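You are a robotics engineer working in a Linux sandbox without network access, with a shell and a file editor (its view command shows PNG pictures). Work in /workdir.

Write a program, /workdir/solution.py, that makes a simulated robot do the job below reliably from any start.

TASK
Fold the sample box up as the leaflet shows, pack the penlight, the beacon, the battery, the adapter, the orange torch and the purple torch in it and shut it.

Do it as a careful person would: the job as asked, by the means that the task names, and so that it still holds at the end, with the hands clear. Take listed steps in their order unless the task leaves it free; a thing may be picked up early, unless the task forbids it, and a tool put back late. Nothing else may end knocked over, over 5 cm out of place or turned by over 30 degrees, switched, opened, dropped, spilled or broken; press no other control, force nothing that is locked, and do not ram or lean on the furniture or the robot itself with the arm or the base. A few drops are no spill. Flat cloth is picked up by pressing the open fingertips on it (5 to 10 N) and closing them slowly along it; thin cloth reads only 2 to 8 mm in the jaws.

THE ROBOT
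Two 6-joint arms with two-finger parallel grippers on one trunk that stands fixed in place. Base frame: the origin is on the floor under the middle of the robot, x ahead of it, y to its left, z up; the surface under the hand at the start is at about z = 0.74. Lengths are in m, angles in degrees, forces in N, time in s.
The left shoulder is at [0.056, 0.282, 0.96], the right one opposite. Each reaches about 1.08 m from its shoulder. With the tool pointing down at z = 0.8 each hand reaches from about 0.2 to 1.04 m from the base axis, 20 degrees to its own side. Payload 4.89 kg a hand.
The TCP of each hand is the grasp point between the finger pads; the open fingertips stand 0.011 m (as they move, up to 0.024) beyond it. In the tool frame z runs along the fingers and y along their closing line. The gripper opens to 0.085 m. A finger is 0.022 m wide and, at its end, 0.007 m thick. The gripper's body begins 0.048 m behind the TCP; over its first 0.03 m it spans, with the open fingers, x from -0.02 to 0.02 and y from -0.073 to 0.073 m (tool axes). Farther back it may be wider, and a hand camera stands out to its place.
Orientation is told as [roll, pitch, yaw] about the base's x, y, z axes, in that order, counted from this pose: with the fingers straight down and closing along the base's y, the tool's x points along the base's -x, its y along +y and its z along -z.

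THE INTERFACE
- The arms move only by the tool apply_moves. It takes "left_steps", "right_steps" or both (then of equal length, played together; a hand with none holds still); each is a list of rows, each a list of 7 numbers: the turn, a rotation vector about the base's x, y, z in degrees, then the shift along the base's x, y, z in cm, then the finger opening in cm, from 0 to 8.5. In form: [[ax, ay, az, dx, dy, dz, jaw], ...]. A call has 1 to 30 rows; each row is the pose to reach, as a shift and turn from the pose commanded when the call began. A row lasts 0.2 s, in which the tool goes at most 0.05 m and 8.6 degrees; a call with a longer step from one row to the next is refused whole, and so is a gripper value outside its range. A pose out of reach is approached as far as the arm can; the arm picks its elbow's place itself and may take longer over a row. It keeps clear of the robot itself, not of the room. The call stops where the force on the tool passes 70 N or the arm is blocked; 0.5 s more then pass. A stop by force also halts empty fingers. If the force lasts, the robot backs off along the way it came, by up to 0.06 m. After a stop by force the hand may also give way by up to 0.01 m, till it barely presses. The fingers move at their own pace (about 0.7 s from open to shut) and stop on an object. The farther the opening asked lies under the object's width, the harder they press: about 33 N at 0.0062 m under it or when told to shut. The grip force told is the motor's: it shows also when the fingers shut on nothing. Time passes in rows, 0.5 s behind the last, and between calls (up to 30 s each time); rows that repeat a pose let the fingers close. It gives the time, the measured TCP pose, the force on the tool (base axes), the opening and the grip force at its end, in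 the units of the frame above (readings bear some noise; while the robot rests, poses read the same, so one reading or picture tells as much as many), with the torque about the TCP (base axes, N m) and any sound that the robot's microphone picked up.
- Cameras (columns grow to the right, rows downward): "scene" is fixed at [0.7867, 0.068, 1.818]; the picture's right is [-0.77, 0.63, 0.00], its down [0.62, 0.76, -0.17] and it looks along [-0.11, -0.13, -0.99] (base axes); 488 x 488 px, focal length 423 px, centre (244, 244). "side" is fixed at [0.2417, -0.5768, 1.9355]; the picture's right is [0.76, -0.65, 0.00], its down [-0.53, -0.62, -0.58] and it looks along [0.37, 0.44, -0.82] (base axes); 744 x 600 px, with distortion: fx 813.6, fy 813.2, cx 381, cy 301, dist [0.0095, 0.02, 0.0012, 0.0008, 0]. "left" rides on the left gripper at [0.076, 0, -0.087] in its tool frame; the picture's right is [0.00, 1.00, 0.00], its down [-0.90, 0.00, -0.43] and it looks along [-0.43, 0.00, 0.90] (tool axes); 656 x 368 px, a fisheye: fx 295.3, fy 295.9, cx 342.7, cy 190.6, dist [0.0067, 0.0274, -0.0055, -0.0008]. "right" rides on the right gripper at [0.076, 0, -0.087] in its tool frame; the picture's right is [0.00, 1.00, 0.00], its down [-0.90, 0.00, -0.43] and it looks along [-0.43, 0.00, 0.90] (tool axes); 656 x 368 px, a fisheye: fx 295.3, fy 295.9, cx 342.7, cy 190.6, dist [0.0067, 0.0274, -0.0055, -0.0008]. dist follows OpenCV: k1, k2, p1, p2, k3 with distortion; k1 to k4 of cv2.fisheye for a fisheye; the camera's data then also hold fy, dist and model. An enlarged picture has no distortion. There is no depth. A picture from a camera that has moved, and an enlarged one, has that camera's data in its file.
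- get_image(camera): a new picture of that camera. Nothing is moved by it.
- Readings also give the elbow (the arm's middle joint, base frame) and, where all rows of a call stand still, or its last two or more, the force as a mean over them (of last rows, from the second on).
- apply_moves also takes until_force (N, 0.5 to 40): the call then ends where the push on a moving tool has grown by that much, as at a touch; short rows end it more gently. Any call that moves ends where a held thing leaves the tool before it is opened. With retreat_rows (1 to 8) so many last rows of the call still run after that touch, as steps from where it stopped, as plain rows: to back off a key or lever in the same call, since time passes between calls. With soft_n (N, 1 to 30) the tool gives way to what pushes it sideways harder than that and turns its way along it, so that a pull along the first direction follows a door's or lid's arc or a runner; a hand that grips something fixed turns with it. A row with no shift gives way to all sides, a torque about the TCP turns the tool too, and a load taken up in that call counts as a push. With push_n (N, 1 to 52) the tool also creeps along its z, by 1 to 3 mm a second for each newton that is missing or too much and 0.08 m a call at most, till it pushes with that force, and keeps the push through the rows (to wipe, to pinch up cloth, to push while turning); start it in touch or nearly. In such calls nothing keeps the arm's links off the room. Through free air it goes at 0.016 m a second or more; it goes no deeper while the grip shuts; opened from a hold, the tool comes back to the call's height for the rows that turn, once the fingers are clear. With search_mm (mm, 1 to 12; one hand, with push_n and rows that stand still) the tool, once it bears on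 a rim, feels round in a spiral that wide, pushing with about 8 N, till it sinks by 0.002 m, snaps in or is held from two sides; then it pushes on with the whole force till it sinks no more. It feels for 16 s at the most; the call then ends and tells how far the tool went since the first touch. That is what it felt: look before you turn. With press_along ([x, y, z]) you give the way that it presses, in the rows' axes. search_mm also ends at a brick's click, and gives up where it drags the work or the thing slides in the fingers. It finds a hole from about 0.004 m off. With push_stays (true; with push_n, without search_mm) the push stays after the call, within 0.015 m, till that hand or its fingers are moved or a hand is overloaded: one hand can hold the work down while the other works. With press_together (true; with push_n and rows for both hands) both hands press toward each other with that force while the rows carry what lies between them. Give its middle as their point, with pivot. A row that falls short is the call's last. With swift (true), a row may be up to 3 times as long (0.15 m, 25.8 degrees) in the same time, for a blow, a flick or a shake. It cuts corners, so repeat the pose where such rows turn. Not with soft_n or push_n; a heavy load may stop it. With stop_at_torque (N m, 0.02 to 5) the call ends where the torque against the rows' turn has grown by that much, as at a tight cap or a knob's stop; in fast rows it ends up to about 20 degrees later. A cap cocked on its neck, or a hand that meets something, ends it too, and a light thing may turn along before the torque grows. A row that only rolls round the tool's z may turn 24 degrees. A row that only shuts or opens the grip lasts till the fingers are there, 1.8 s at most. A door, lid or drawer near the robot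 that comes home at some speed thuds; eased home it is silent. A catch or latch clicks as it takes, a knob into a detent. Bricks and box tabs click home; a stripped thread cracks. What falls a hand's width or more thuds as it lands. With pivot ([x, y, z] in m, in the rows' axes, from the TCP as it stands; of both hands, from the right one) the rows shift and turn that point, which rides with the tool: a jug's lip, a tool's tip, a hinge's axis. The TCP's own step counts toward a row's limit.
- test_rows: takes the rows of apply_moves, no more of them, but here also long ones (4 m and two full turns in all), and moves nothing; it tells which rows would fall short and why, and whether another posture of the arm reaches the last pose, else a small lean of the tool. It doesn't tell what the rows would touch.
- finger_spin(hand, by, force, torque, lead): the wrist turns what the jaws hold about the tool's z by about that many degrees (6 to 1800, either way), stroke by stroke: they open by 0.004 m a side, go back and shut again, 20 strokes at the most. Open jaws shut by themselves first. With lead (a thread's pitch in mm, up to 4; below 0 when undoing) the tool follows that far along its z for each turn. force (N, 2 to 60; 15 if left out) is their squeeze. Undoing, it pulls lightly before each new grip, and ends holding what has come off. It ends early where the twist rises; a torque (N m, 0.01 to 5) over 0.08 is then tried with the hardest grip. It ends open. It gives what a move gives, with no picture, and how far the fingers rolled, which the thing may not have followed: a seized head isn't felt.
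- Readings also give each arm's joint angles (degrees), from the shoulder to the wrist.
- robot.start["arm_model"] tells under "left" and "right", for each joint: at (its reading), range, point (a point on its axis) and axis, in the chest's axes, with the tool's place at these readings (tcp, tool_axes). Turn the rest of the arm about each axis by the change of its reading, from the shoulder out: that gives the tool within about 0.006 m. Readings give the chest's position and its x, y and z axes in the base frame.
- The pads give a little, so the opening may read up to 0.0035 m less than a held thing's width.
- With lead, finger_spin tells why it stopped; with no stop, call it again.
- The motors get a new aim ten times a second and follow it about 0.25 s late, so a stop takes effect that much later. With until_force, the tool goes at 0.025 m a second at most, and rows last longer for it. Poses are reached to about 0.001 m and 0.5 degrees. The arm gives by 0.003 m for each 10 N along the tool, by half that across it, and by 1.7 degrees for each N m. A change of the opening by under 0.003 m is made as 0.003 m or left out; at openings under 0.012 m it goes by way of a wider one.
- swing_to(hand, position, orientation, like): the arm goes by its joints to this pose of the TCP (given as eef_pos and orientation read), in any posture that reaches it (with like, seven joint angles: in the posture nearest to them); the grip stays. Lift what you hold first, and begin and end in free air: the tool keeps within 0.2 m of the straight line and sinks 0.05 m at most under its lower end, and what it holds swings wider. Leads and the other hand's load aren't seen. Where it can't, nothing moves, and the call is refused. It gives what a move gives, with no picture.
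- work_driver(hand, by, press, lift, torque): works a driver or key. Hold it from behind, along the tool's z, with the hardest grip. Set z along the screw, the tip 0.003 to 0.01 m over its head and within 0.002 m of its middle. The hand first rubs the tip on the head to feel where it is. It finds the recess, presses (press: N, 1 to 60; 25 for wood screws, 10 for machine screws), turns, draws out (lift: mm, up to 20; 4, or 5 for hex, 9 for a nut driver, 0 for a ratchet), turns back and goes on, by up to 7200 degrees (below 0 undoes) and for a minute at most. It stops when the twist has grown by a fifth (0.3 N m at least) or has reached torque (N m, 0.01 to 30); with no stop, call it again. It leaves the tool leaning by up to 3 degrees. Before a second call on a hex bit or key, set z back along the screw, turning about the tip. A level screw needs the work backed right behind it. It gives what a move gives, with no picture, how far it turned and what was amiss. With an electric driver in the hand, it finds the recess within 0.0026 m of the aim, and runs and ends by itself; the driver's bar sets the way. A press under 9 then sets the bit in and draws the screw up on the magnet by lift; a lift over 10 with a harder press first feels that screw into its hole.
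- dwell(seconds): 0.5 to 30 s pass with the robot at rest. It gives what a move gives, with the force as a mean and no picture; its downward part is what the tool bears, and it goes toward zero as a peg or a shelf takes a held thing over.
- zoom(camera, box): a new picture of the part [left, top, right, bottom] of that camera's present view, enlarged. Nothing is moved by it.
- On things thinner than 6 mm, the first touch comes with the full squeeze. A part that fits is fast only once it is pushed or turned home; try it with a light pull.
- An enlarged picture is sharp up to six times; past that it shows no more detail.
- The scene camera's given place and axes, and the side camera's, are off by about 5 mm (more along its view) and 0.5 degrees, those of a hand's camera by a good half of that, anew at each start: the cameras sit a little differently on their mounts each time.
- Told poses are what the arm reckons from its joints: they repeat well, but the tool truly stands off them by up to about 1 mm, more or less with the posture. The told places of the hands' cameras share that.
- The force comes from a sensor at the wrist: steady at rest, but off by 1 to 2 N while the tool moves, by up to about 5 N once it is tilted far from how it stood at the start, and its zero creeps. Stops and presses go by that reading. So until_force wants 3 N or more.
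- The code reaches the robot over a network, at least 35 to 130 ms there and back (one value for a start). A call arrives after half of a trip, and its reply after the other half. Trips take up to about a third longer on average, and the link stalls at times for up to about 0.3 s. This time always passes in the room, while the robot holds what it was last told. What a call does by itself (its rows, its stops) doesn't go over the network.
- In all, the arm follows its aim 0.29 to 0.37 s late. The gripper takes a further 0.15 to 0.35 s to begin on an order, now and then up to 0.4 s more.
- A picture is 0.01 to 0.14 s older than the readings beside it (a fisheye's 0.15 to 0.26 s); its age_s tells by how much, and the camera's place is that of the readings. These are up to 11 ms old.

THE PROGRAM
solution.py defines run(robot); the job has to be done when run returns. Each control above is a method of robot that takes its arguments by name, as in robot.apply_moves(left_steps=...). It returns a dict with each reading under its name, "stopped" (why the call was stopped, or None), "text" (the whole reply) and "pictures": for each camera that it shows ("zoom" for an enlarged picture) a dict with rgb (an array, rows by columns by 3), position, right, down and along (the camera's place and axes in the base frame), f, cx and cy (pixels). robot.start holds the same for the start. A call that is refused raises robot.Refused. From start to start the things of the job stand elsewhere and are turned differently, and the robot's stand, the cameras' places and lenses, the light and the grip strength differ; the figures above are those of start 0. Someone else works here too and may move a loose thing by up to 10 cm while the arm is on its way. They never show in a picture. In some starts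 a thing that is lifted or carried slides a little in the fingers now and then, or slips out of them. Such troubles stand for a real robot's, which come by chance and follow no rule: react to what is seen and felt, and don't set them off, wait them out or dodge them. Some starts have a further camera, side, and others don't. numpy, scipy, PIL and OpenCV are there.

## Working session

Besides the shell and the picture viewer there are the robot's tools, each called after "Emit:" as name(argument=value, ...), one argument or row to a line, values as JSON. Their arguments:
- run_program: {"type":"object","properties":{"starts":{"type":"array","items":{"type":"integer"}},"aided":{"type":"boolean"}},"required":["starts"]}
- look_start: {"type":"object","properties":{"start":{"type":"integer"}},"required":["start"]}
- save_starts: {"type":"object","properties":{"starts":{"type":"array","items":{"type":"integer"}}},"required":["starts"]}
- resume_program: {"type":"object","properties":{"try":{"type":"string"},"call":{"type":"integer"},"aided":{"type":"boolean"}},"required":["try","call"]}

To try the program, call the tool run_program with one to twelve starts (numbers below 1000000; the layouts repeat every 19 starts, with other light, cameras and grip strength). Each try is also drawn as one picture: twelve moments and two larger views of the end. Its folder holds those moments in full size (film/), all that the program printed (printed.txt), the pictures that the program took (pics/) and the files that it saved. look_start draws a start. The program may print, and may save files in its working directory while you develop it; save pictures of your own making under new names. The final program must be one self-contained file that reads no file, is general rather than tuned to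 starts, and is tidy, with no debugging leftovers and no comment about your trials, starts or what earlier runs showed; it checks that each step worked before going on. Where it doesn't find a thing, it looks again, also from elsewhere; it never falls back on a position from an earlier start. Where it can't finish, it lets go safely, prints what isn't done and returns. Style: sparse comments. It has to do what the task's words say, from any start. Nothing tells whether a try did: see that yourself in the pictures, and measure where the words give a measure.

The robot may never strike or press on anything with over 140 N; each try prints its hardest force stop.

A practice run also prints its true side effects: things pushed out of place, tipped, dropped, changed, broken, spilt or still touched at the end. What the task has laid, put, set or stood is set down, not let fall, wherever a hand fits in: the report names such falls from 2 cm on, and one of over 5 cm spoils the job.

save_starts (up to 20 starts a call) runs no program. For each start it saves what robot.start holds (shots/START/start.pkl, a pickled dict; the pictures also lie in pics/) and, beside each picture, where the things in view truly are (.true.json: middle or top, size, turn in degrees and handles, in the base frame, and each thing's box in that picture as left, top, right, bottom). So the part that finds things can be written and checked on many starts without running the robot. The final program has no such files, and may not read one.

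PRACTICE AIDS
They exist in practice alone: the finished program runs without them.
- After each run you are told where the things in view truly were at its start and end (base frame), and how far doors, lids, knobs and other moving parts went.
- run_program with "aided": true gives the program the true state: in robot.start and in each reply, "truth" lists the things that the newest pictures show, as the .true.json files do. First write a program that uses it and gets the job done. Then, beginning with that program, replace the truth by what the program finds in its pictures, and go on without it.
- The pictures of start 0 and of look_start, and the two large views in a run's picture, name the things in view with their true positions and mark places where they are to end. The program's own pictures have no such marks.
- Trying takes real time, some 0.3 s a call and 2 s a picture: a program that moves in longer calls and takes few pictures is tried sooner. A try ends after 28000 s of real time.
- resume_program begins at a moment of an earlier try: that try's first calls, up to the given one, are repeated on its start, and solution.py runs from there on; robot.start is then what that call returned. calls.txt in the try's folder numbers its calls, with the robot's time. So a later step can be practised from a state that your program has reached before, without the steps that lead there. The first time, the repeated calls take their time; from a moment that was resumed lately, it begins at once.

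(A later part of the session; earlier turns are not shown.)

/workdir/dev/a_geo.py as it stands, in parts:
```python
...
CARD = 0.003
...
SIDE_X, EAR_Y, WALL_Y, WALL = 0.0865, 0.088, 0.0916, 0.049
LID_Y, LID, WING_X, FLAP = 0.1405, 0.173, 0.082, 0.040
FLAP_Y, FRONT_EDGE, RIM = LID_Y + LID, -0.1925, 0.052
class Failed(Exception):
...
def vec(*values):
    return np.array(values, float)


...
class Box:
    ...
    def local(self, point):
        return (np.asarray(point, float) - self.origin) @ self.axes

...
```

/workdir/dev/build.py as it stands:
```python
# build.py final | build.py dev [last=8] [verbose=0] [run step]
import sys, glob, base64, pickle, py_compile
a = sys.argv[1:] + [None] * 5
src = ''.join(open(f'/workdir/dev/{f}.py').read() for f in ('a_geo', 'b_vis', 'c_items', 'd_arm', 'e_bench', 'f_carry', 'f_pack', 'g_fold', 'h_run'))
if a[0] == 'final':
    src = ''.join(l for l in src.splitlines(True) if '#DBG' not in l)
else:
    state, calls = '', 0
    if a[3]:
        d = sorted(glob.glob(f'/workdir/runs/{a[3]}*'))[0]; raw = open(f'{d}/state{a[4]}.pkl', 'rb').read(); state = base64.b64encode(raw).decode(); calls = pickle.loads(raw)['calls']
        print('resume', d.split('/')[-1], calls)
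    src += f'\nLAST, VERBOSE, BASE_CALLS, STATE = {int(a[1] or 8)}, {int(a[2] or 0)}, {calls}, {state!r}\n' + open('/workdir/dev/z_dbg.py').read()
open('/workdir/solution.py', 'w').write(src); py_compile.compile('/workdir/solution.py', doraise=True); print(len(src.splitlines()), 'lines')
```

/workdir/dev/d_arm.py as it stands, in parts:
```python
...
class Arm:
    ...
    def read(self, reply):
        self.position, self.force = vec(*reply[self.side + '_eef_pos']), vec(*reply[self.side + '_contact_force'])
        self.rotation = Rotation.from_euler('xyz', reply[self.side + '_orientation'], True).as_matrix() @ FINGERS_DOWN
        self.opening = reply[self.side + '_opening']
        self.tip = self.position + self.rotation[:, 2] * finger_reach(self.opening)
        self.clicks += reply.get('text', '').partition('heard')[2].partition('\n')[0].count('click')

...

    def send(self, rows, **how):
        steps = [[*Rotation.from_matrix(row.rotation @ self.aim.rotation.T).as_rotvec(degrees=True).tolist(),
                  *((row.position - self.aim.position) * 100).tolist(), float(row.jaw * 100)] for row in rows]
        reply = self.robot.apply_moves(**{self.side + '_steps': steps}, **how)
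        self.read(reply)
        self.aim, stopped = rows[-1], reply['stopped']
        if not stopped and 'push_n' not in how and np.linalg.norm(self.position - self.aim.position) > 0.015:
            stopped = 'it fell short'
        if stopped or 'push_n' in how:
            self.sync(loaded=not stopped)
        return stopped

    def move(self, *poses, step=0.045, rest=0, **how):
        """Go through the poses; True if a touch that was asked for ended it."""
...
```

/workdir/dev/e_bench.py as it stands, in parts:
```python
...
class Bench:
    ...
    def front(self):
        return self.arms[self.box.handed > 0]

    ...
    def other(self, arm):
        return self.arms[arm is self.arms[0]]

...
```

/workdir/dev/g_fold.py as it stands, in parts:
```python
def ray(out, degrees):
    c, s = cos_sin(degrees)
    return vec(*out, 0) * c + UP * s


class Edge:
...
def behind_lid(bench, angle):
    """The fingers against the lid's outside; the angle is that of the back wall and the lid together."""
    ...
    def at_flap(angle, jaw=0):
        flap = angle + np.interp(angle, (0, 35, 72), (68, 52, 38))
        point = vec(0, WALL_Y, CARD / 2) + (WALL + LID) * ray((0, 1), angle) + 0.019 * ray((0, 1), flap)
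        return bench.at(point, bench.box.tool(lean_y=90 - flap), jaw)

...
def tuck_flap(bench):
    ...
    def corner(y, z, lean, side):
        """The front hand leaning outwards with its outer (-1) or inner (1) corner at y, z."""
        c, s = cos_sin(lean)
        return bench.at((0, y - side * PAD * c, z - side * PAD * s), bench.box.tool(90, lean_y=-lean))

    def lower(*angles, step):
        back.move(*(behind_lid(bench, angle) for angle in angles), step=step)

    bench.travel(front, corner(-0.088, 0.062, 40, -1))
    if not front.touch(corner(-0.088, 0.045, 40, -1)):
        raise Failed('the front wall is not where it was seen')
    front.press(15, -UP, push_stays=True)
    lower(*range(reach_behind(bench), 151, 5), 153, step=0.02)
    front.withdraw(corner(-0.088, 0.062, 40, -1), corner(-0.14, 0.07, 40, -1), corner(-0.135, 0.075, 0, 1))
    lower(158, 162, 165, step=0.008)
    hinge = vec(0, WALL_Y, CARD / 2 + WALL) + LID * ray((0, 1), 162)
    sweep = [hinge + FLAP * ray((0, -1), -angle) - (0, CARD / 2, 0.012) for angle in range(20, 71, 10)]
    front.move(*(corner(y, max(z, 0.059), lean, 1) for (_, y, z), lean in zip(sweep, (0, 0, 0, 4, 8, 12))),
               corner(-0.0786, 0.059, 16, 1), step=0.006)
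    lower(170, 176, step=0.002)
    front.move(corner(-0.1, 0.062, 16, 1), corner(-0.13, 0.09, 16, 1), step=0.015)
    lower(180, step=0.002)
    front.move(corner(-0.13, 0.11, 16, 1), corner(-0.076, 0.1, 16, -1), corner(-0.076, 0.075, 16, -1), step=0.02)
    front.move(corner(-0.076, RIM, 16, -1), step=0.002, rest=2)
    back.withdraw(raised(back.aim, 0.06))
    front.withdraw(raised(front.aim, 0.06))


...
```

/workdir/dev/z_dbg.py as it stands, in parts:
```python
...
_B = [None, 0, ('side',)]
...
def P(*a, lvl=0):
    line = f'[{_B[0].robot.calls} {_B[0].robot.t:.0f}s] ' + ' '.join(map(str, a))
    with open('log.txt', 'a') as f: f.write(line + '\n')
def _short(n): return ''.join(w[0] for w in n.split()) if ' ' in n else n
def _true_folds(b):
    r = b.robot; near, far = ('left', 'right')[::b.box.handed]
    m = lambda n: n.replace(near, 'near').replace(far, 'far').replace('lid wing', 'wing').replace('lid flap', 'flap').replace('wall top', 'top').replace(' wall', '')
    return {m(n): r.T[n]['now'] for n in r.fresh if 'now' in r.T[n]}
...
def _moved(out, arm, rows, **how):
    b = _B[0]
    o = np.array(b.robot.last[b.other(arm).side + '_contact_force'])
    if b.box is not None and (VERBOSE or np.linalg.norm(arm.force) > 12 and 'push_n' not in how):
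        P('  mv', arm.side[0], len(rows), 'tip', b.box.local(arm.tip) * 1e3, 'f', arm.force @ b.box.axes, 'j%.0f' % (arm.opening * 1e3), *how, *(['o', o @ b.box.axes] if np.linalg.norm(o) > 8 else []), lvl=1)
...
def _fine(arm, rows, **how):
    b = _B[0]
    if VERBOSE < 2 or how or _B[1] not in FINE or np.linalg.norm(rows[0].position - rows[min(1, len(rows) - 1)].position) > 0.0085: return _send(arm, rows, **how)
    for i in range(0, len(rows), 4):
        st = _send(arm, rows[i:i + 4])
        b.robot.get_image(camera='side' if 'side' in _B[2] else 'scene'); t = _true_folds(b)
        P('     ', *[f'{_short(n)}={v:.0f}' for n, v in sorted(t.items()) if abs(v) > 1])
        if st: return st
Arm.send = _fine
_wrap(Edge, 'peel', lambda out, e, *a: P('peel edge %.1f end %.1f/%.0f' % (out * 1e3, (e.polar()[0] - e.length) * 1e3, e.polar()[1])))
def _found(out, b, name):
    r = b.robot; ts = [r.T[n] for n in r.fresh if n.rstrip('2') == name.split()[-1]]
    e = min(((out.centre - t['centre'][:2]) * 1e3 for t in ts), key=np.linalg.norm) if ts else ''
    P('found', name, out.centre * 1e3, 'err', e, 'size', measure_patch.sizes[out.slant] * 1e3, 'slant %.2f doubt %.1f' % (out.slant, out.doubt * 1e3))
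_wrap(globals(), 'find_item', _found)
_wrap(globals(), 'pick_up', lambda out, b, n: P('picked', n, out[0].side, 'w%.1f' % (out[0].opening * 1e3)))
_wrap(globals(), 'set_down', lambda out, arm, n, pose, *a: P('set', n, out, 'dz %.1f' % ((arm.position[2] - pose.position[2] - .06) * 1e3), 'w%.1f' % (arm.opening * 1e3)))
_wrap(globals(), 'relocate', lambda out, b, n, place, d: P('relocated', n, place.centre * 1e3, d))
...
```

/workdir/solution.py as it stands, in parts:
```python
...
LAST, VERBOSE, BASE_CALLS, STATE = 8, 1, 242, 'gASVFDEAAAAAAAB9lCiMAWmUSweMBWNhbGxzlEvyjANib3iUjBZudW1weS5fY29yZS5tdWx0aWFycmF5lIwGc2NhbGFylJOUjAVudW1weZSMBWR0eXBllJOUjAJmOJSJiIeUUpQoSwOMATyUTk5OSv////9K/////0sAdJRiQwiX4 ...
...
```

```bash
cd /workdir/dev; python3 lg.py last1 8 | cut -c1-190 | head -90
```

```text
##### 050_start3
[242 547s] == 7
[245 551s] locate [711.9 -67.3 10.3] err [-1. 0.9] m191 c1 top=90/87 inner=90/92 back=40 lid=-1 flap=44/44 nbe=97 nw=93 fbe=94 fw=94
[248 554s] locate [712. -66.9 10.2] err [-0.7 1.3] m128 c3
[248 554s] survey
[252 562s] found penlight [785. 408.] err [-0. -4.] size [122.1 19.1] slant 0.35 doubt 0.8
[255 568s] picked penlight left w17.6
[260 575s] locate [713.7 -68.8 10.3] err [0.5 -1. ] m345 c4 fw=97/92
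[264 584s] set penlight True dz 0.1 w26.8
[267 587s] locate [713.7 -68.9 10.2] err [0.5 -1. ] m209 c0
[270 590s] locate [713. -68.6 9.9] err [-0.1 -0.6] m138 c4
[270 590s] survey pe pen[-4 65 12]
[289 625s] found beacon [911.3 66.5] err [0.3 -1.5] size [43.4 42.4] slant 0.37 doubt 0.0
[292 632s] picked beacon left w43.6
[297 638s] locate [713.2 -69.3 10.1] err [-0. -1.3] m181 c0
[301 645s] set beacon True dz -0.8 w52.4
[304 649s] locate [713.9 -68.8 10.3] err [0.7 -0.9] m212 c1
[307 652s] locate [713.1 -68.6 9.9] err [0. -0.6] m138 c4
[307 652s] survey pebe bea[11 -53 16]
[310 658s] found battery [951.6 231.1] err [0.6 -0.9] size [49.4 28.1] slant 0.36 doubt 0.0
[313 664s] picked battery left w26.0
[318 671s] locate [713. -68.7 10. ] err [-0.1 -0.7] m179 c0
[322 678s] set battery True dz 0.6 w35.2
[325 681s] locate [713.7 -68.7 10.3] err [0.6 -0.8] m211 c1
[328 684s] locate [713. -68.5 9.9] err [-0.1 -0.5] m139 c3
[328 684s] survey pebeba bat[46 -17 11]
[332 694s] found adapter [926.9 -103.2] err [0.9 -4.2] size [43.3 35. ] slant 0.35 doubt 0.7
[335 700s] picked adapter right w34.4
[340 706s] locate [712.4 -67.3 10.1] err [-0.5 0.8] m488 c0
[344 713s] set adapter True dz 0.6 w43.2
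[347 716s] locate [712.5 -67.1 10.4] err [-0.3 1. ] m214 c1
[350 719s] locate [712.1 -66.9 10. ] err [-0.7 1.3] m139 c3
[350 719s] survey pebebaa ada[-29 -23 14]
[353 724s] found orange torch [642.7 -298.5] err [1.7 0.5] size [68. 31.] slant 0.34 doubt 1.0
[356 730s] picked orange torch right w26.0
[361 735s] locate [712.5 -67.3 10.2] err [-0.4 0.8] m544 c0
[365 743s] set orange torch True dz 0.5 w35.6
[368 746s] locate [712.1 -67.4 10.2] err [-0.8 0.8] m205 c1
[371 749s] locate [711.9 -66.8 10. ] err [-0.9 1.3] m138 c3
[371 749s] survey pebebaao tor[-39 25 14]
[374 753s] found purple torch [847.5 -321.4] err [0.5 2.6] size [69.4 32.5] slant 0.34 doubt 0.0
[377 759s] picked purple torch right w25.6
[382 765s] locate [712. -67. 9.9] err [-0.8 1.1] m513 c0
[386 772s] set purple torch True dz -0.6 w34.4
[389 775s] locate [712.5 -66.9 10.4] err [-0.3 1.2] m213 c2
[392 778s] locate [711.8 -67.1 10.1] err [-1. 1.1] m138 c2
[392 778s] survey pebebaaopu tor[36 22 14]
[392 778s] == 8
[393 782s] r 14 tip [0. -100.1 149.6] f [0.1 -0.1 -0.2]
[395 783s] locate [712.4 -67.4 9.5] err [-0.5 0.7] m96 c0
[396 786s] r 8 tip [0.2 -79.8 68.7] f [0.1 -1.4 -0.5]
[397 787s] r 5 tip [-0.3 -79.6 59.2] f [0.6 -0.8 0.5] until_force
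[398 789s] r 5 tip [-0.3 -79.6 58.8] f [-3.6 0.5 14.5] push push_stays
[399 793s] l 15 tip [-0.6 336.1 85. ] f [1.3 0.1 -2.1] o [-3.3 0. 14.4]
[400 794s] l 3 tip [-0. 275.8 84.7] f [1.5 0.1 -2.3] o [-2.9 0.4 14.4]
[401 800s] l 26 tip [-0.4 35.7 83.5] f [0.3 1.5 0.9] o [-3.8 0.2 16.5]
[402 803s] r 12 tip [-0.8 -146.7 73. ] f [0.2 -0.1 -1. ]
[403 805s] l 3 tip [0.1 28.9 69.4] f [0.4 -0.4 2. ]
[404 808s] r 15 tip [0.2 -89.7 55.2] f [-0.4 -2.5 -0.1]
[405 810s] l 6 tip [-0.2 26.8 59. ] f [0.4 -0.7 4.8]
[406 812s] r 5 tip [-0.2 -140.6 86.5] f [-0.2 0.2 -1.4]
[407 813s] l 2 tip [-0.2 26.5 57.8] f [-0.4 -0.4 8.7]
[408 816s] r 8 tip [-0.1 -65.9 77.4] f [-0.3 -0.4 -0.8] o [-0.3 -0.4 8.9]
[409 819s] r 14 tip [-0.1 -65.6 58.1] f [-1.3 -0.3 7.9]
[410 821s] l 6 tip [-0.2 26.7 113.7] f [0.8 -0.1 -1.2] o [-2. -1.1 8.2]
[411 823s] r 5 tip [0.1 -65.9 114.5] f [-0.3 -0.7 -1.1]
[412 826s] l 14 tip [-19.5 399.2 239.8] f [0.8 -1.2 0.1]
[413 830s] r 14 tip [-20.1 -299.8 179.8] f [0.1 -0.3 -0.6]
[417 832s] locate [711.2 -50.3 9.7] err [0.5 1.7] m321 c30 back=69 lid=32/54 flap=90/38
[418 836s] r 14 tip [-0.5 -99.7 149.9] f [0.3 -0.5 -0.7]
[420 837s] locate [710.4 -52. 9.2] err [-0.6 0.1] m91 c0 flap=90/38
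[421 840s] r 8 tip [0.1 -78.8 69.2] f [0.6 -1.6 -0.8]
[422 841s] r 5 tip [0. -79. 59.5] f [0.7 -1.3 0.1] until_force
[423 843s] r 5 tip [0.2 -78.7 58.9] f [-3.4 -0.4 13.9] push push_stays
[424 847s] l 14 tip [-0.2 152.2 198.5] f [0.9 0.2 -0.9] o [-4.2 -0.1 15.8]
[425 848s] l 4 tip [0. 92.8 198.6] f [0.8 -0. -1.1] o [-4.1 -0.4 16.1]
[426 851s] STOP  11 (left hand): the force on the tool passed its limit at 83 N 
[426 851s] l 13 tip [5.9 50. 147.8] f [1.6 2.5 -0.3]
[426 851s] FAILED the left arm stopped:  11 (left hand): the force on the tool passed its limit at 83 N 
[428 854s] l 6 tip [4.1 78.7 212.3] f [0.9 -0.6 -1.5]
[430 857s] r 6 tip [1.2 -124.9 110.7] f [0.3 -1.2 -1.6]
[431 861s] l 14 tip [-19.7 399.3 240.2] f [0.3 -0.4 0.7]
[432 864s] r 15 tip [-20.1 -300. 180. ] f [0.7 -0.2 -0.5]
[436 867s] locate [712.3 -54.4 10.3] err [-0.5 0.7] m388 c31 back=61 lid=49/57 flap=90/38
[437 870s] r 14 tip [-0.1 -99.4 149.9] f [-0. -0.1 -0.5]
[439 872s] locate [711.9 -54.9 10.1] err [-1.1 0.3] m62 c0 lid=49/57 flap=90/38
[440 874s] r 8 tip [-0.5 -79.8 69.2] f [-0. -1.3 -0.8]
[441 876s] r 5 tip [-0.5 -79.7 59.2] f [-0.1 -1.1 0.2] until_force
[442 878s] r 5 tip [-0.5 -79.7 58.9] f [-3.6 -0.2 14. ] push push_stays
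[443 881s] l 14 tip [-0. 131.1 195.6] f [1.4 0.3 -0.9] o [-3.5 0.2 13.7]
```

View /workdir/runs/050_start3/film.png

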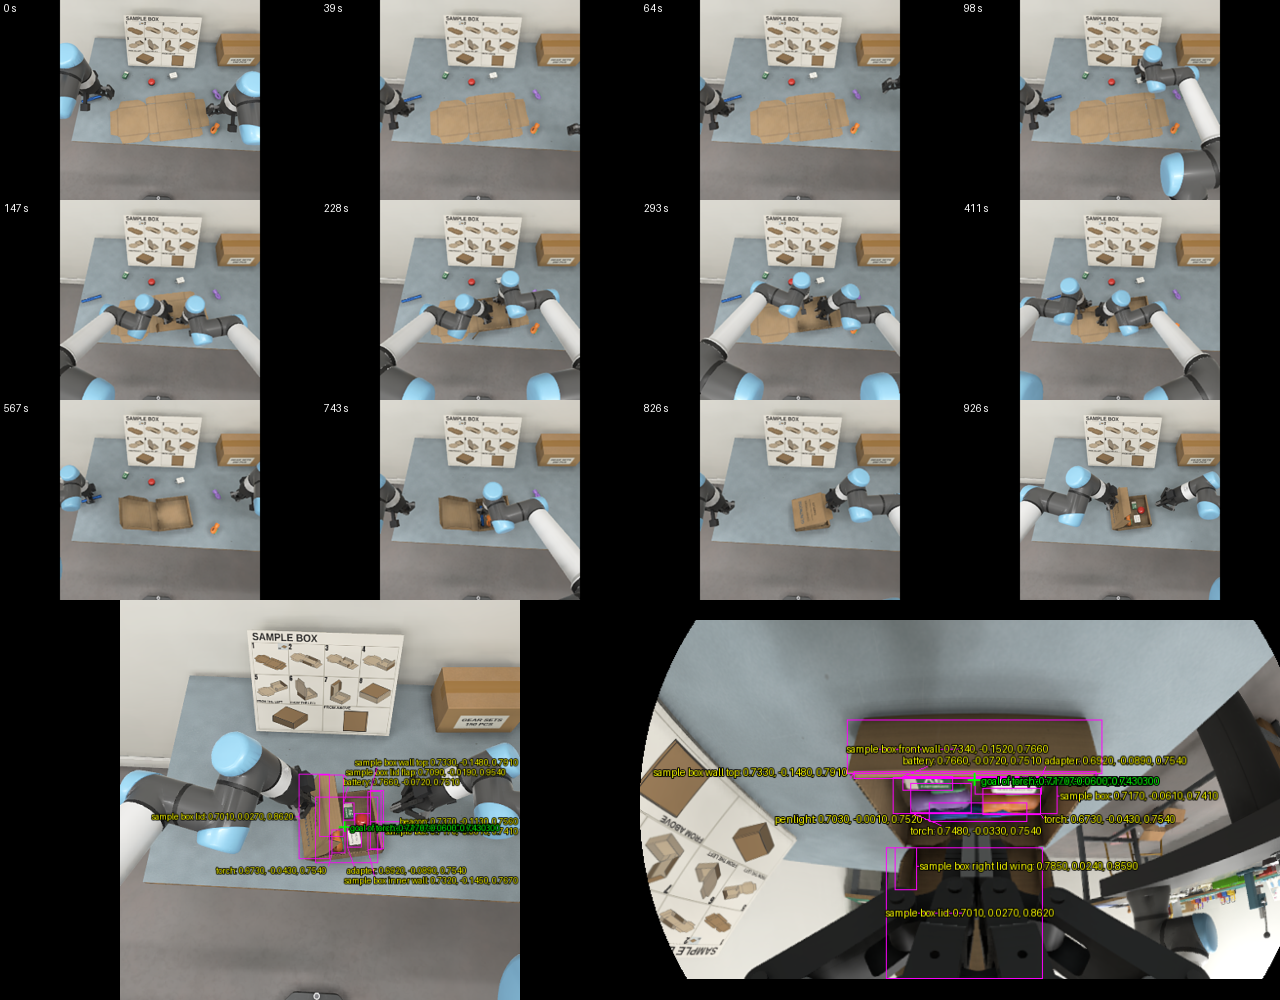

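```bash
cd /workdir/dev; python3 lg.py 049_start12 8 8 | cut -c1-150 | head -24; ls ../runs | tail -8 | tr '\n' ' '; python3 lg.py 048 8 8 | cut -c1-170 | tail -52
```

```text
##### 049_start12
[69 112s] STOP  3 (left hand): the held thing left the tool
[81 130s] STOP  3 (left hand): the held thing left the tool
[356 743s] == 8
[357 747s] l 14 tip [0.4 -99.7 149.8] f [0.5 -0.1 0.8]
[359 748s] locate [744.3 71.6 176.1] err [-0.6 1.4] m134 c0 top=90/88 back=36 lid=3 flap=46/44 nbe=95 nw=92 fbe=97 fw=92
[360 750s] l 8 tip [-0. -79.5 68.4] f [2.6 -2.7 -0.2]
[361 752s] l 5 tip [0.2 -79.8 60.6] f [3. -3.4 1.1] until_force
[362 754s] l 5 tip [0.2 -79.8 60.2] f [-0.6 -2.7 13.7] push push_stays
[363 757s] r 15 tip [-0.7 333.8 92.2] f [-0.9 0.4 0.9] o [-0.9 -2.6 13.9]
[364 759s] r 4 tip [-0.6 273.6 92. ] f [-0.7 0.7 0.8] o [-1. -2.1 15.8]
[365 764s] r 25 tip [-1.2 36.1 84.2] f [0.5 1.8 1.6] o [-1.2 -2.5 15.9]
[366 768s] l 12 tip [0.2 -147.4 71.9] f [0.3 -0.6 0.5]
[367 769s] r 3 tip [-0.5 30.3 69.9] f [0.7 1.1 2. ]
[368 773s] l 15 tip [-0.5 -89.7 55.4] f [2.7 -4.8 0. ]
[369 775s] r 6 tip [-0.6 28.6 62.6] f [-3.7 4.7 9.9]
[370 776s] l 5 tip [-0.6 -141. 86.6] f [0.6 -0.8 0. ]
[371 778s] r 2 tip [-0.5 28. 55.4] f [0.2 1. 3.2]
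[372 780s] l 8 tip [-0.4 -65.3 77.6] f [1.6 -1. 0.1]
[373 784s] l 14 tip [-0.1 -65.2 54.1] f [1.5 -1.1 1.4]
[374 785s] r 6 tip [-0.8 26.8 114.6] f [-0.1 0.5 0.3]
[375 787s] l 6 tip [-0.6 -65.3 113.9] f [1.4 -1.3 -0.8]
[376 791s] l 14 tip [-19.7 -299.9 179.9] f [0.5 -0.2 0.2]
[377 794s] r 14 tip [-20.3 400.5 240.3] f [-0.1 0.4 0.5]
047_start1 048_start12 048_start3 048_start5 049_start12 049_start3 049_start5 050_start3 ##### 048_start12
[84 138s] STOP  3 (left hand): the held thing left the tool
[96 157s] STOP  3 (left hand): the held thing left the tool
[111 181s] STOP  5 (right hand): the force on the tool passed its limit at 70 N 
[111 181s] FAILED the left arm stopped:  5 (right hand): the force on the tool passed its limit at 70 N 
##### 048_start3
[27 44s] STOP  5 (left hand): the force on the tool passed its limit at 70 N 
[27 44s] FAILED the right arm stopped:  5 (left hand): the force on the tool passed its limit at 70 N 
##### 048_start5
[84 138s] STOP  3 (right hand): the held thing left the tool
[91 147s] FAILED there is no room for the penlight ['make_room:879', 'free_place:856']
```

```bash
cd /workdir/dev; cat > ed.py <<'EOF'
def sub(f, a, b):
    s = open(f).read(); assert s.count(a) == 1, (f, a, s.count(a)); open(f, 'w').write(s.replace(a, b))
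def between(f, a, b, new):
    s = open(f).read(); i = s.index(a); j = s.index(b, i) if b else len(s); open(f, 'w').write(s[:i] + new + s[j:])
EOF
python3 - <<'EOF'
from ed import *
between('d_arm.py', '    def send(', '        self.read(reply)\n        self.aim, stopped', '''    def steps(self, rows):
        return {self.side + '_steps': [
            [*Rotation.from_matrix(row.rotation @ self.aim.rotation.T).as_rotvec(degrees=True).tolist(),
             *((row.position - self.aim.position) * 100).tolist(), float(row.jaw * 100)] for row in rows]}

    def send(self, rows, **how):
        return self.arrive(rows, self.robot.apply_moves(**self.steps(rows), **how), how)

    def arrive(self, rows, reply, how=()):
        """Take in the reply to these rows; gives why they were cut short, if they were."""
''')
open('d_arm.py', 'a').write('''

def move_together(one, its_rows, other, other_rows):
    reply = one.robot.apply_moves(**one.steps(its_rows), **other.steps(other_rows))
    stops = one.arrive(its_rows, reply), other.arrive(other_rows, reply)
    if any(stops):
        raise Failed(f'the arms stopped: {stops[0] or stops[1]}')
''')
between('g_fold.py', "    lower(158, 162, 165, step=0.008)", "    front.move(corner(-0.1, 0.062, 16, 1)", '''    lower(158, 162, step=0.008)
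    front.move(*(at_flap(159, angle, 0) for angle in (20, 30, 38, 45)), step=0.006)
    # the flap's edge has to slide down the finger as it turns in: that friction keeps the box from sliding
    stages = np.linspace((159, 45, 0, 162), (165, 83, 16, 171), 12)[1:]
    move_together(front, [at_flap(*stage[:3]) for stage in stages],
                  back, [behind_lid(bench, stage[3]) for stage in stages])
    front.move(corner(-0.0786, 0.059, 16, 1), step=0.002)
    lower(176, step=0.002)
''')
sub('g_fold.py', "    def lower(*angles, step):", '''    def at_flap(lid, flap, lean):
        """The front hand against the flap's edge, with the flap pointing down by its angle."""
        _, y, z = vec(0, WALL_Y - CARD / 2, RIM) + LID * ray((0, 1), lid) + FLAP * ray((0, -1), -flap)
        under = min(0.027, z - 0.059)
        return corner(y + under * np.tan(np.radians(lean)), z - under, lean, 1)

    def lower(*angles, step):''')
sub('g_fold.py', "corner(-0.135, 0.075, 0, 1))", "corner(-0.13, 0.075, 0, 1))")
sub('z_dbg.py', "Arm.send = _fine\n", '''Arm.send = _fine
_together = move_together
def move_together(a, ra, c, rc):
    b = _B[0]; n = 2 if VERBOSE > 1 else 30
    for i in range(0, len(ra), n):
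        _together(a, ra[i:i + n], c, rc[i:i + n]); _moved(None, a, ra); _moved(None, c, rc)
        if VERBOSE > 1:
            b.robot.get_image(camera='scene'); t = _true_folds(b); P('     ', *[f'{_short(n)}={v:.0f}' for n, v in sorted(t.items()) if abs(v) > 1], 'y=%.0f' % (1e3 * b.box.local(b.robot.T['sample box']['centre'])[1]))
''')
sub('z_dbg.py', "        P('     ', *[f'{_short(n)}={v:.0f}' for n, v in sorted(t.items()) if abs(v) > 1])", "        P('     ', *[f'{_short(n)}={v:.0f}' for n, v in sorted(t.items()) if abs(v) > 1], 'y=%.0f' % (1e3 * b.box.local(b.robot.T['sample box']['centre'])[1]))")
sub('z_dbg.py', "b.robot.get_image(camera='side' if 'side' in _B[2] else 'scene')", "b.robot.get_image(camera='scene')")
EOF
sed -i 's/^    for _ in range(3):\n        bench.hover(bench.front, (0, -0.1, 0.15), 90)/X/' g_fold.py; python3 build.py dev 8 2 050_start3 8
```

```text
resume 050_start3 392
1442 lines
```

```bash
cd /workdir/dev; python3 - <<'EOF'
from ed import *
sub('g_fold.py', "(165, 83, 16, 171), 12)", "(165, 88, 16, 171), 13)")
sub('g_fold.py', "    front.move(corner(-0.0786, 0.059, 16, 1), step=0.002)\n", "")
EOF
python3 build.py dev 8 2 050_start3 8
```

```text
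resume 050_start3 392
1441 lines
```

Emit:
resume_program(
  try="050_start3",
  call=392,
  aided=true,
)

```text
start 3: the program ran to its end; ended at 845 s after 60 calls; force stops 0; side effects: none; picture: runs/051_start3/film.png
truly, at the start (base frame, m): sample box middle [0.706, -0.067, 0.741], turned 10.0 degrees; penlight middle [0.785, 0.412, 0.749], turned -69.0 degrees; sample box inside top [0.706, -0.066, 0.743], turned 10.0 degrees; beacon middle [0.911, 0.068, 0.753], turned 17.0 degrees; battery middle [0.951, 0.232, 0.748], turned -19.0 degrees; adapter middle [0.958, -0.056, 0.751], turned 109.0 degrees; torch middle [0.641, -0.299, 0.751], turned -34.0 degrees; torch middle [0.847, -0.324, 0.751], turned 33.0 degrees; sample box left front ear middle [0.617, -0.202, 0.741], turned to -0.0 degrees (shut 90.0, open 0.0); sample box inner wall middle [0.735, -0.237, 0.741], turned to 0.0 degrees (shut 90.0, open 0.0); sample box wall top middle [0.731, -0.209, 0.741], turned to -0.0 degrees (shut 90.0, open 0.0); sample box front wall middle [0.726, -0.182, 0.741], turned to -0.0 degrees (shut 90.0, open 0.0); sample box lid flap middle [0.648, 0.261, 0.741], turned to 0.0 degrees (shut 90.0, open 0.0); sample box left side middle [0.596, -0.087, 0.741], turned to 0.0 degrees (shut 90.0, open 0.0); sample box lid middle [0.667, 0.156, 0.741], turned to 0.0 degrees (shut 90.0, open 0.0); sample box right lid wing middle [0.766, 0.177, 0.741], turned to 0.0 degrees (shut 90.0, open 0.0)
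truly, at the end (base frame, m): sample box middle [0.714, -0.068, 0.741], turned 10.0 degrees; penlight middle [0.699, -0.003, 0.752], turned 10.0 degrees; sample box inside top [0.713, -0.066, 0.743], turned 10.0 degrees; beacon middle [0.734, -0.119, 0.756], turned -64.0 degrees; battery middle [0.762, -0.078, 0.751], turned 9.0 degrees; adapter middle [0.688, -0.095, 0.754], turned 10.0 degrees; torch middle [0.67, -0.05, 0.754], turned 10.0 degrees; torch middle [0.744, -0.039, 0.754], turned 13.0 degrees; sample box wall top middle [0.729, -0.155, 0.791], turned to 87.7 degrees (shut 90.0, open 0.0); sample box front wall middle [0.73, -0.159, 0.766], turned to 89.4 degrees (shut 90.0, open 0.0); sample box left front ear middle [0.673, -0.165, 0.766], turned to 89.6 degrees (shut 90.0, open 0.0); sample box inner wall middle [0.729, -0.151, 0.767], turned to 91.4 degrees (shut 90.0, open 0.0); sample box lid flap middle [0.728, -0.147, 0.77], turned to 86.9 degrees (shut 90.0, open 0.0); sample box lid middle [0.712, -0.061, 0.79], turned to 92.7 degrees (shut 90.0, open 0.0); short cell middle [0.795, -0.65, 0.748], turned 10.0 degrees; sample box left side middle [0.629, -0.083, 0.766], turned to 90.0 degrees (shut 90.0, open 0.0)
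truly, parts that move: sample box left front ear turns from 90 (shut) to 0 (open) degrees: -0 at the start, -0 to 89.6 on the way, 89.6 at the end; sample box inner wall turns from 90 (shut) to 0 (open) degrees: 0 at the start, 0 to 92.1 on the way, 91.4 at the end; sample box wall top turns from 90 (shut) to 0 (open) degrees: -0 at the start, -0 to 87.7 on the way, 87.7 at the end; sample box front wall turns from 90 (shut) to 0 (open) degrees: -0 at the start, -0 to 89.8 on the way, 89.4 at the end; sample box lid flap turns from 90 (shut) to 0 (open) degrees: 0 at the start, 0 to 101.2 on the way, 86.9 at the end; sample box left side turns from 90 (shut) to 0 (open) degrees: 0 at the start, 0 to 90 on the way, 90 at the end; sample box lid turns from 90 (shut) to 0 (open) degrees: 0 at the start, -0.4 to 92.7 on the way, 92.7 at the end; sample box right lid wing turns from 90 (shut) to 0 (open) degrees: 0 at the start, 0 to 92.3 on the way, 92.2 at the end
done
```

```bash
cd /workdir/dev; python3 lg.py last1 8 | cut -c1-170 | sed -n '9,62p'
```

```text
[402 792s] l 4 tip [-15.1 383.8 215.4] f [0.7 -0.3 0.2] o [-3.2 -0.6 14.2]
[404 793s] l 4 tip [-6.9 364.6 167.9] f [0.8 -1.2 -0.3] o [-3.3 -0.6 14.4]
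[406 795s] l 4 tip [-1.5 345.3 120.8] f [1.2 -0.4 -1.4] o [-3.3 -0.5 14.4]
[408 796s] l 3 tip [-0.1 335.9 85. ] f [1.4 -0. -0.9] o [-3.9 -0.2 14.5]
[410 798s] l 3 tip [-0.5 276.5 84.9] f [1.3 -0. -1.2] o [-3.6 0.2 14.1]
[411 804s] l 26 tip [-0.2 35.7 83.6] f [0.6 1.2 0.9] o [-4.8 -1.5 15.8]
[412 807s] r 12 tip [-0.7 -142.2 72.2] f [0.2 0.1 -0.8]
[413 808s] l 2 tip [0.1 30.7 73.1] f [0.2 0.3 1.2] back=91 fw=92 lid=71 nw=91
[415 810s] r 4 tip [0.4 -120.4 73.2] f [-0.3 -2.6 -0.8] flap=48 lid=70
[417 812s] r 4 tip [0.1 -110.9 58.5] f [0.4 -2.9 -0.4] back=90 flap=70 lid=71
[419 813s] r 12 tip [0.3 -107.6 57.3] f [0.4 -3.2 -0.5]
[419 813s] l 12 tip [0.5 30.6 73.3] f [-0.2 3.8 5.2] back=91 flap=75
[421 814s] r 12 tip [0. -104.4 56.7] f [0.1 -4.1 -0.4]
[421 814s] l 12 tip [0.4 30.3 72.3] f [-0.1 3.4 6.1] flap=81 lid=72
[423 815s] r 12 tip [0.7 -100.1 57.6] f [0.5 -3. -2. ]
[423 815s] l 12 tip [0.3 28.9 67.7] f [1.5 1.5 2.7] back=90 flap=86 lid=76
[425 816s] r 12 tip [0.6 -98.7 57.5] f [1.9 -6. 0.4] o [-0.2 4.3 7. ]
[425 816s] l 12 tip [0.3 28.9 67.6] f [-0.2 4.3 7. ] flap=88 front=90
[427 818s] r 12 tip [-0.3 -93.1 55.5] f [0.5 -4. -0.6]
[427 818s] l 12 tip [0.6 28.5 65.2] f [0.7 2.3 5.2] flap=96 front=89 inner=91 lid=78 top=88
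[429 819s] r 12 tip [-0.6 -91. 54.9] f [-0. -3.7 -0.7]
[429 819s] l 12 tip [0.5 28.2 64.8] f [0.1 2.7 6.9] flap=101
[431 820s] l 3 tip [0.4 27.8 61.7] f [-0.1 3.6 9.8] lid=82
[433 822s] r 5 tip [0.5 -140.4 87.1] f [-0.3 -0.4 -1. ]
[434 823s] l 2 tip [0.1 26.4 55.1] f [0.5 1. 2.9] fbe=94 lid=90 nbe=94
[436 826s] r 8 tip [0.2 -65.2 77.6] f [0.1 -0.5 -0.2]
[437 827s] r 4 tip [0.3 -65.3 69.9] f [0. -0.5 0. ] back=89 flap=90 lid=91
[439 829s] r 4 tip [-0. -65.2 62.5] f [-0. -0.7 -0.5] flap=89
[441 831s] r 4 tip [0.2 -65.2 54.8] f [-0.1 -0.9 0.1]
[443 832s] r 2 tip [0.2 -65.2 54.8] f [0.1 -0.9 0.1]
[445 834s] l 6 tip [0.1 26.5 113.1] f [0.5 -0.3 0.2]
[446 836s] r 5 tip [0.1 -65.3 115. ] f [0.4 -0.8 -0.8]
[447 839s] l 14 tip [-20. 400.1 241.2] f [0.4 -1.4 0.1]
[448 843s] r 14 tip [-20. -299.8 179.6] f [0.7 0.3 -0.8]
[452 845s] locate [713.5 -68.4 10.2] err [-0.6 -0.3] m565 c0 back=87 lid=92/93 flap=90/87
[452 845s] done
```

```bash
cd /workdir/dev
cat > br.py <<'EOF'
import sys, glob, re
runs = sorted(glob.glob('/workdir/runs/*')); a = sys.argv[1]
runs = runs[-int(a[4:] or 1):] if a.startswith('last') else sorted(glob.glob(f'/workdir/runs/{a}*'))
for run in runs:
    out, step, last = [], '', {}
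    for l in open(run + '/log.txt'):
        l = re.sub(r' +', ' ', l.rstrip()).replace('[ ', '['); head, l = l.split('] ', 1); call = head[1:].split()[0]
        if l.startswith('== '): step = l[3]; out.append(f'|{step}@{call}' + (f'/{head.split()[1]}' if step in '278' else ''))
        elif l.startswith('FAILED'): out.append(f'\n  !!{call} ' + re.sub(r'stopped in row|\(the readings.*?one|the force on the tool passed its limit', '', l)[7:200] + '\n  ')
        elif l.startswith('STOP') and 'held thing' in l:
            m = re.search(r'\[(.*)\]', l)
            if m and float(m[1].split()[2]) > 50 and step in '17' and not last.get('press'): out.append(f'SLIP{call}[{m[1]}]')
        elif l.startswith('locate'):
            vals = []
            for k, v, t in re.findall(r' (\w+)=(-?\d+)/(-?\w+)', l):
                want = {'2': ('ns', 'fs'), '3': ('ns', 'fs', 'nfe', 'ffe', 'nbe', 'fbe'), '5': ('nw', 'fw', 'flap'), '6': ('back',), '8': ('lid', 'back', 'flap')}.get(step, ())
                val = int(t) if t != 'nan' else int(v)
                if k in want and val > -10 and (k not in last or abs(last[k] - val) > 3): vals.append(f'{k}{val}'); last[k] = val
            m = re.search(r'err \[(.*?)\]', l)
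            if m and max(abs(float(x)) for x in m[1].split()) > 2.5: vals.append(f'ERR[{m[1]}]')
            out += vals
        elif l.startswith('mv'):
            if 'push_n' in l: last['press'] = 1
            elif 'until_force' in l: last['press'] = 0
        elif l.startswith('peel'):
            e, r = float(l.split()[2]), float(l.split()[4].split('/')[0])
            if abs(e) > 5 or r < -9: out.append(f'PEEL{call}({e},{r})')
        elif l.startswith('relocated'): out.append('mv:' + l.split()[1][:3])
        elif l.startswith('slid'): out.append(l.replace(' ', ''). replace('.', ' '))
        elif l.startswith('set') and ('False' in l or abs(float(re.search(r'dz (\S+)', l)[1])) > 3): out.append(f'{call}:' + l)
        elif l.startswith('survey'): out.append(re.sub(r'survey (\w*)', lambda m: 'S%d' % len(re.findall('pe|be|ba|a|o|pu', m[1])), l))
        elif l.startswith('found'):
            m = re.search(r'err \[(.*?)\]', l)
            if m and np_norm(m[1]) > 7 if (np_norm := lambda s: sum(float(x) ** 2 for x in s.split()) ** .5) else 0: out.append(f'FOUND{call} {l[6:9]}[{m[1]}]')
        elif l.startswith('heard'): out.append(l[7:].replace('click', 'c').replace(', ', ''))
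        elif l.startswith(('slot', 'nofit', 'done')) or 'NO PLACE' in l: out.append(l[:60])
        elif l.startswith('mounts') and not l.endswith('[]'): out.append(l[l.index('missing'):])
    print('#', run.split('/')[-1], ' '.join(out))
EOF
python3 br.py 050; python3 build.py dev 8 1
```

```text
# 050_start3 |7@242/547s survey S1 pen[-4 65 12] S2 bea[11 -53 16] S3 bat[46 -17 11] S4 ada[-29 -23 14] S5 tor[-39 25 14] S6 tor[36 22 14] |8@392/778s back38 lid0 flap44 back69 lid54 flap38 lid32 
  !!426 the left arm stopped:  11 (left hand):  at 83 N  ['shut:1249', 'tuck_flap:1229', 'lower:1223', 'move:497']
   back61 lid57 
  !!445 the left arm stopped:  9 (left hand):  at 86 N  ['shut:1249', 'tuck_flap:1229', 'lower:1223', 'move:497']
   back56 
  !!464 the left arm stopped:  9 (left hand):  at 82 N  ['shut:1249', 'tuck_flap:1229', 'lower:1223', 'move:497']
  
1441 lines
```

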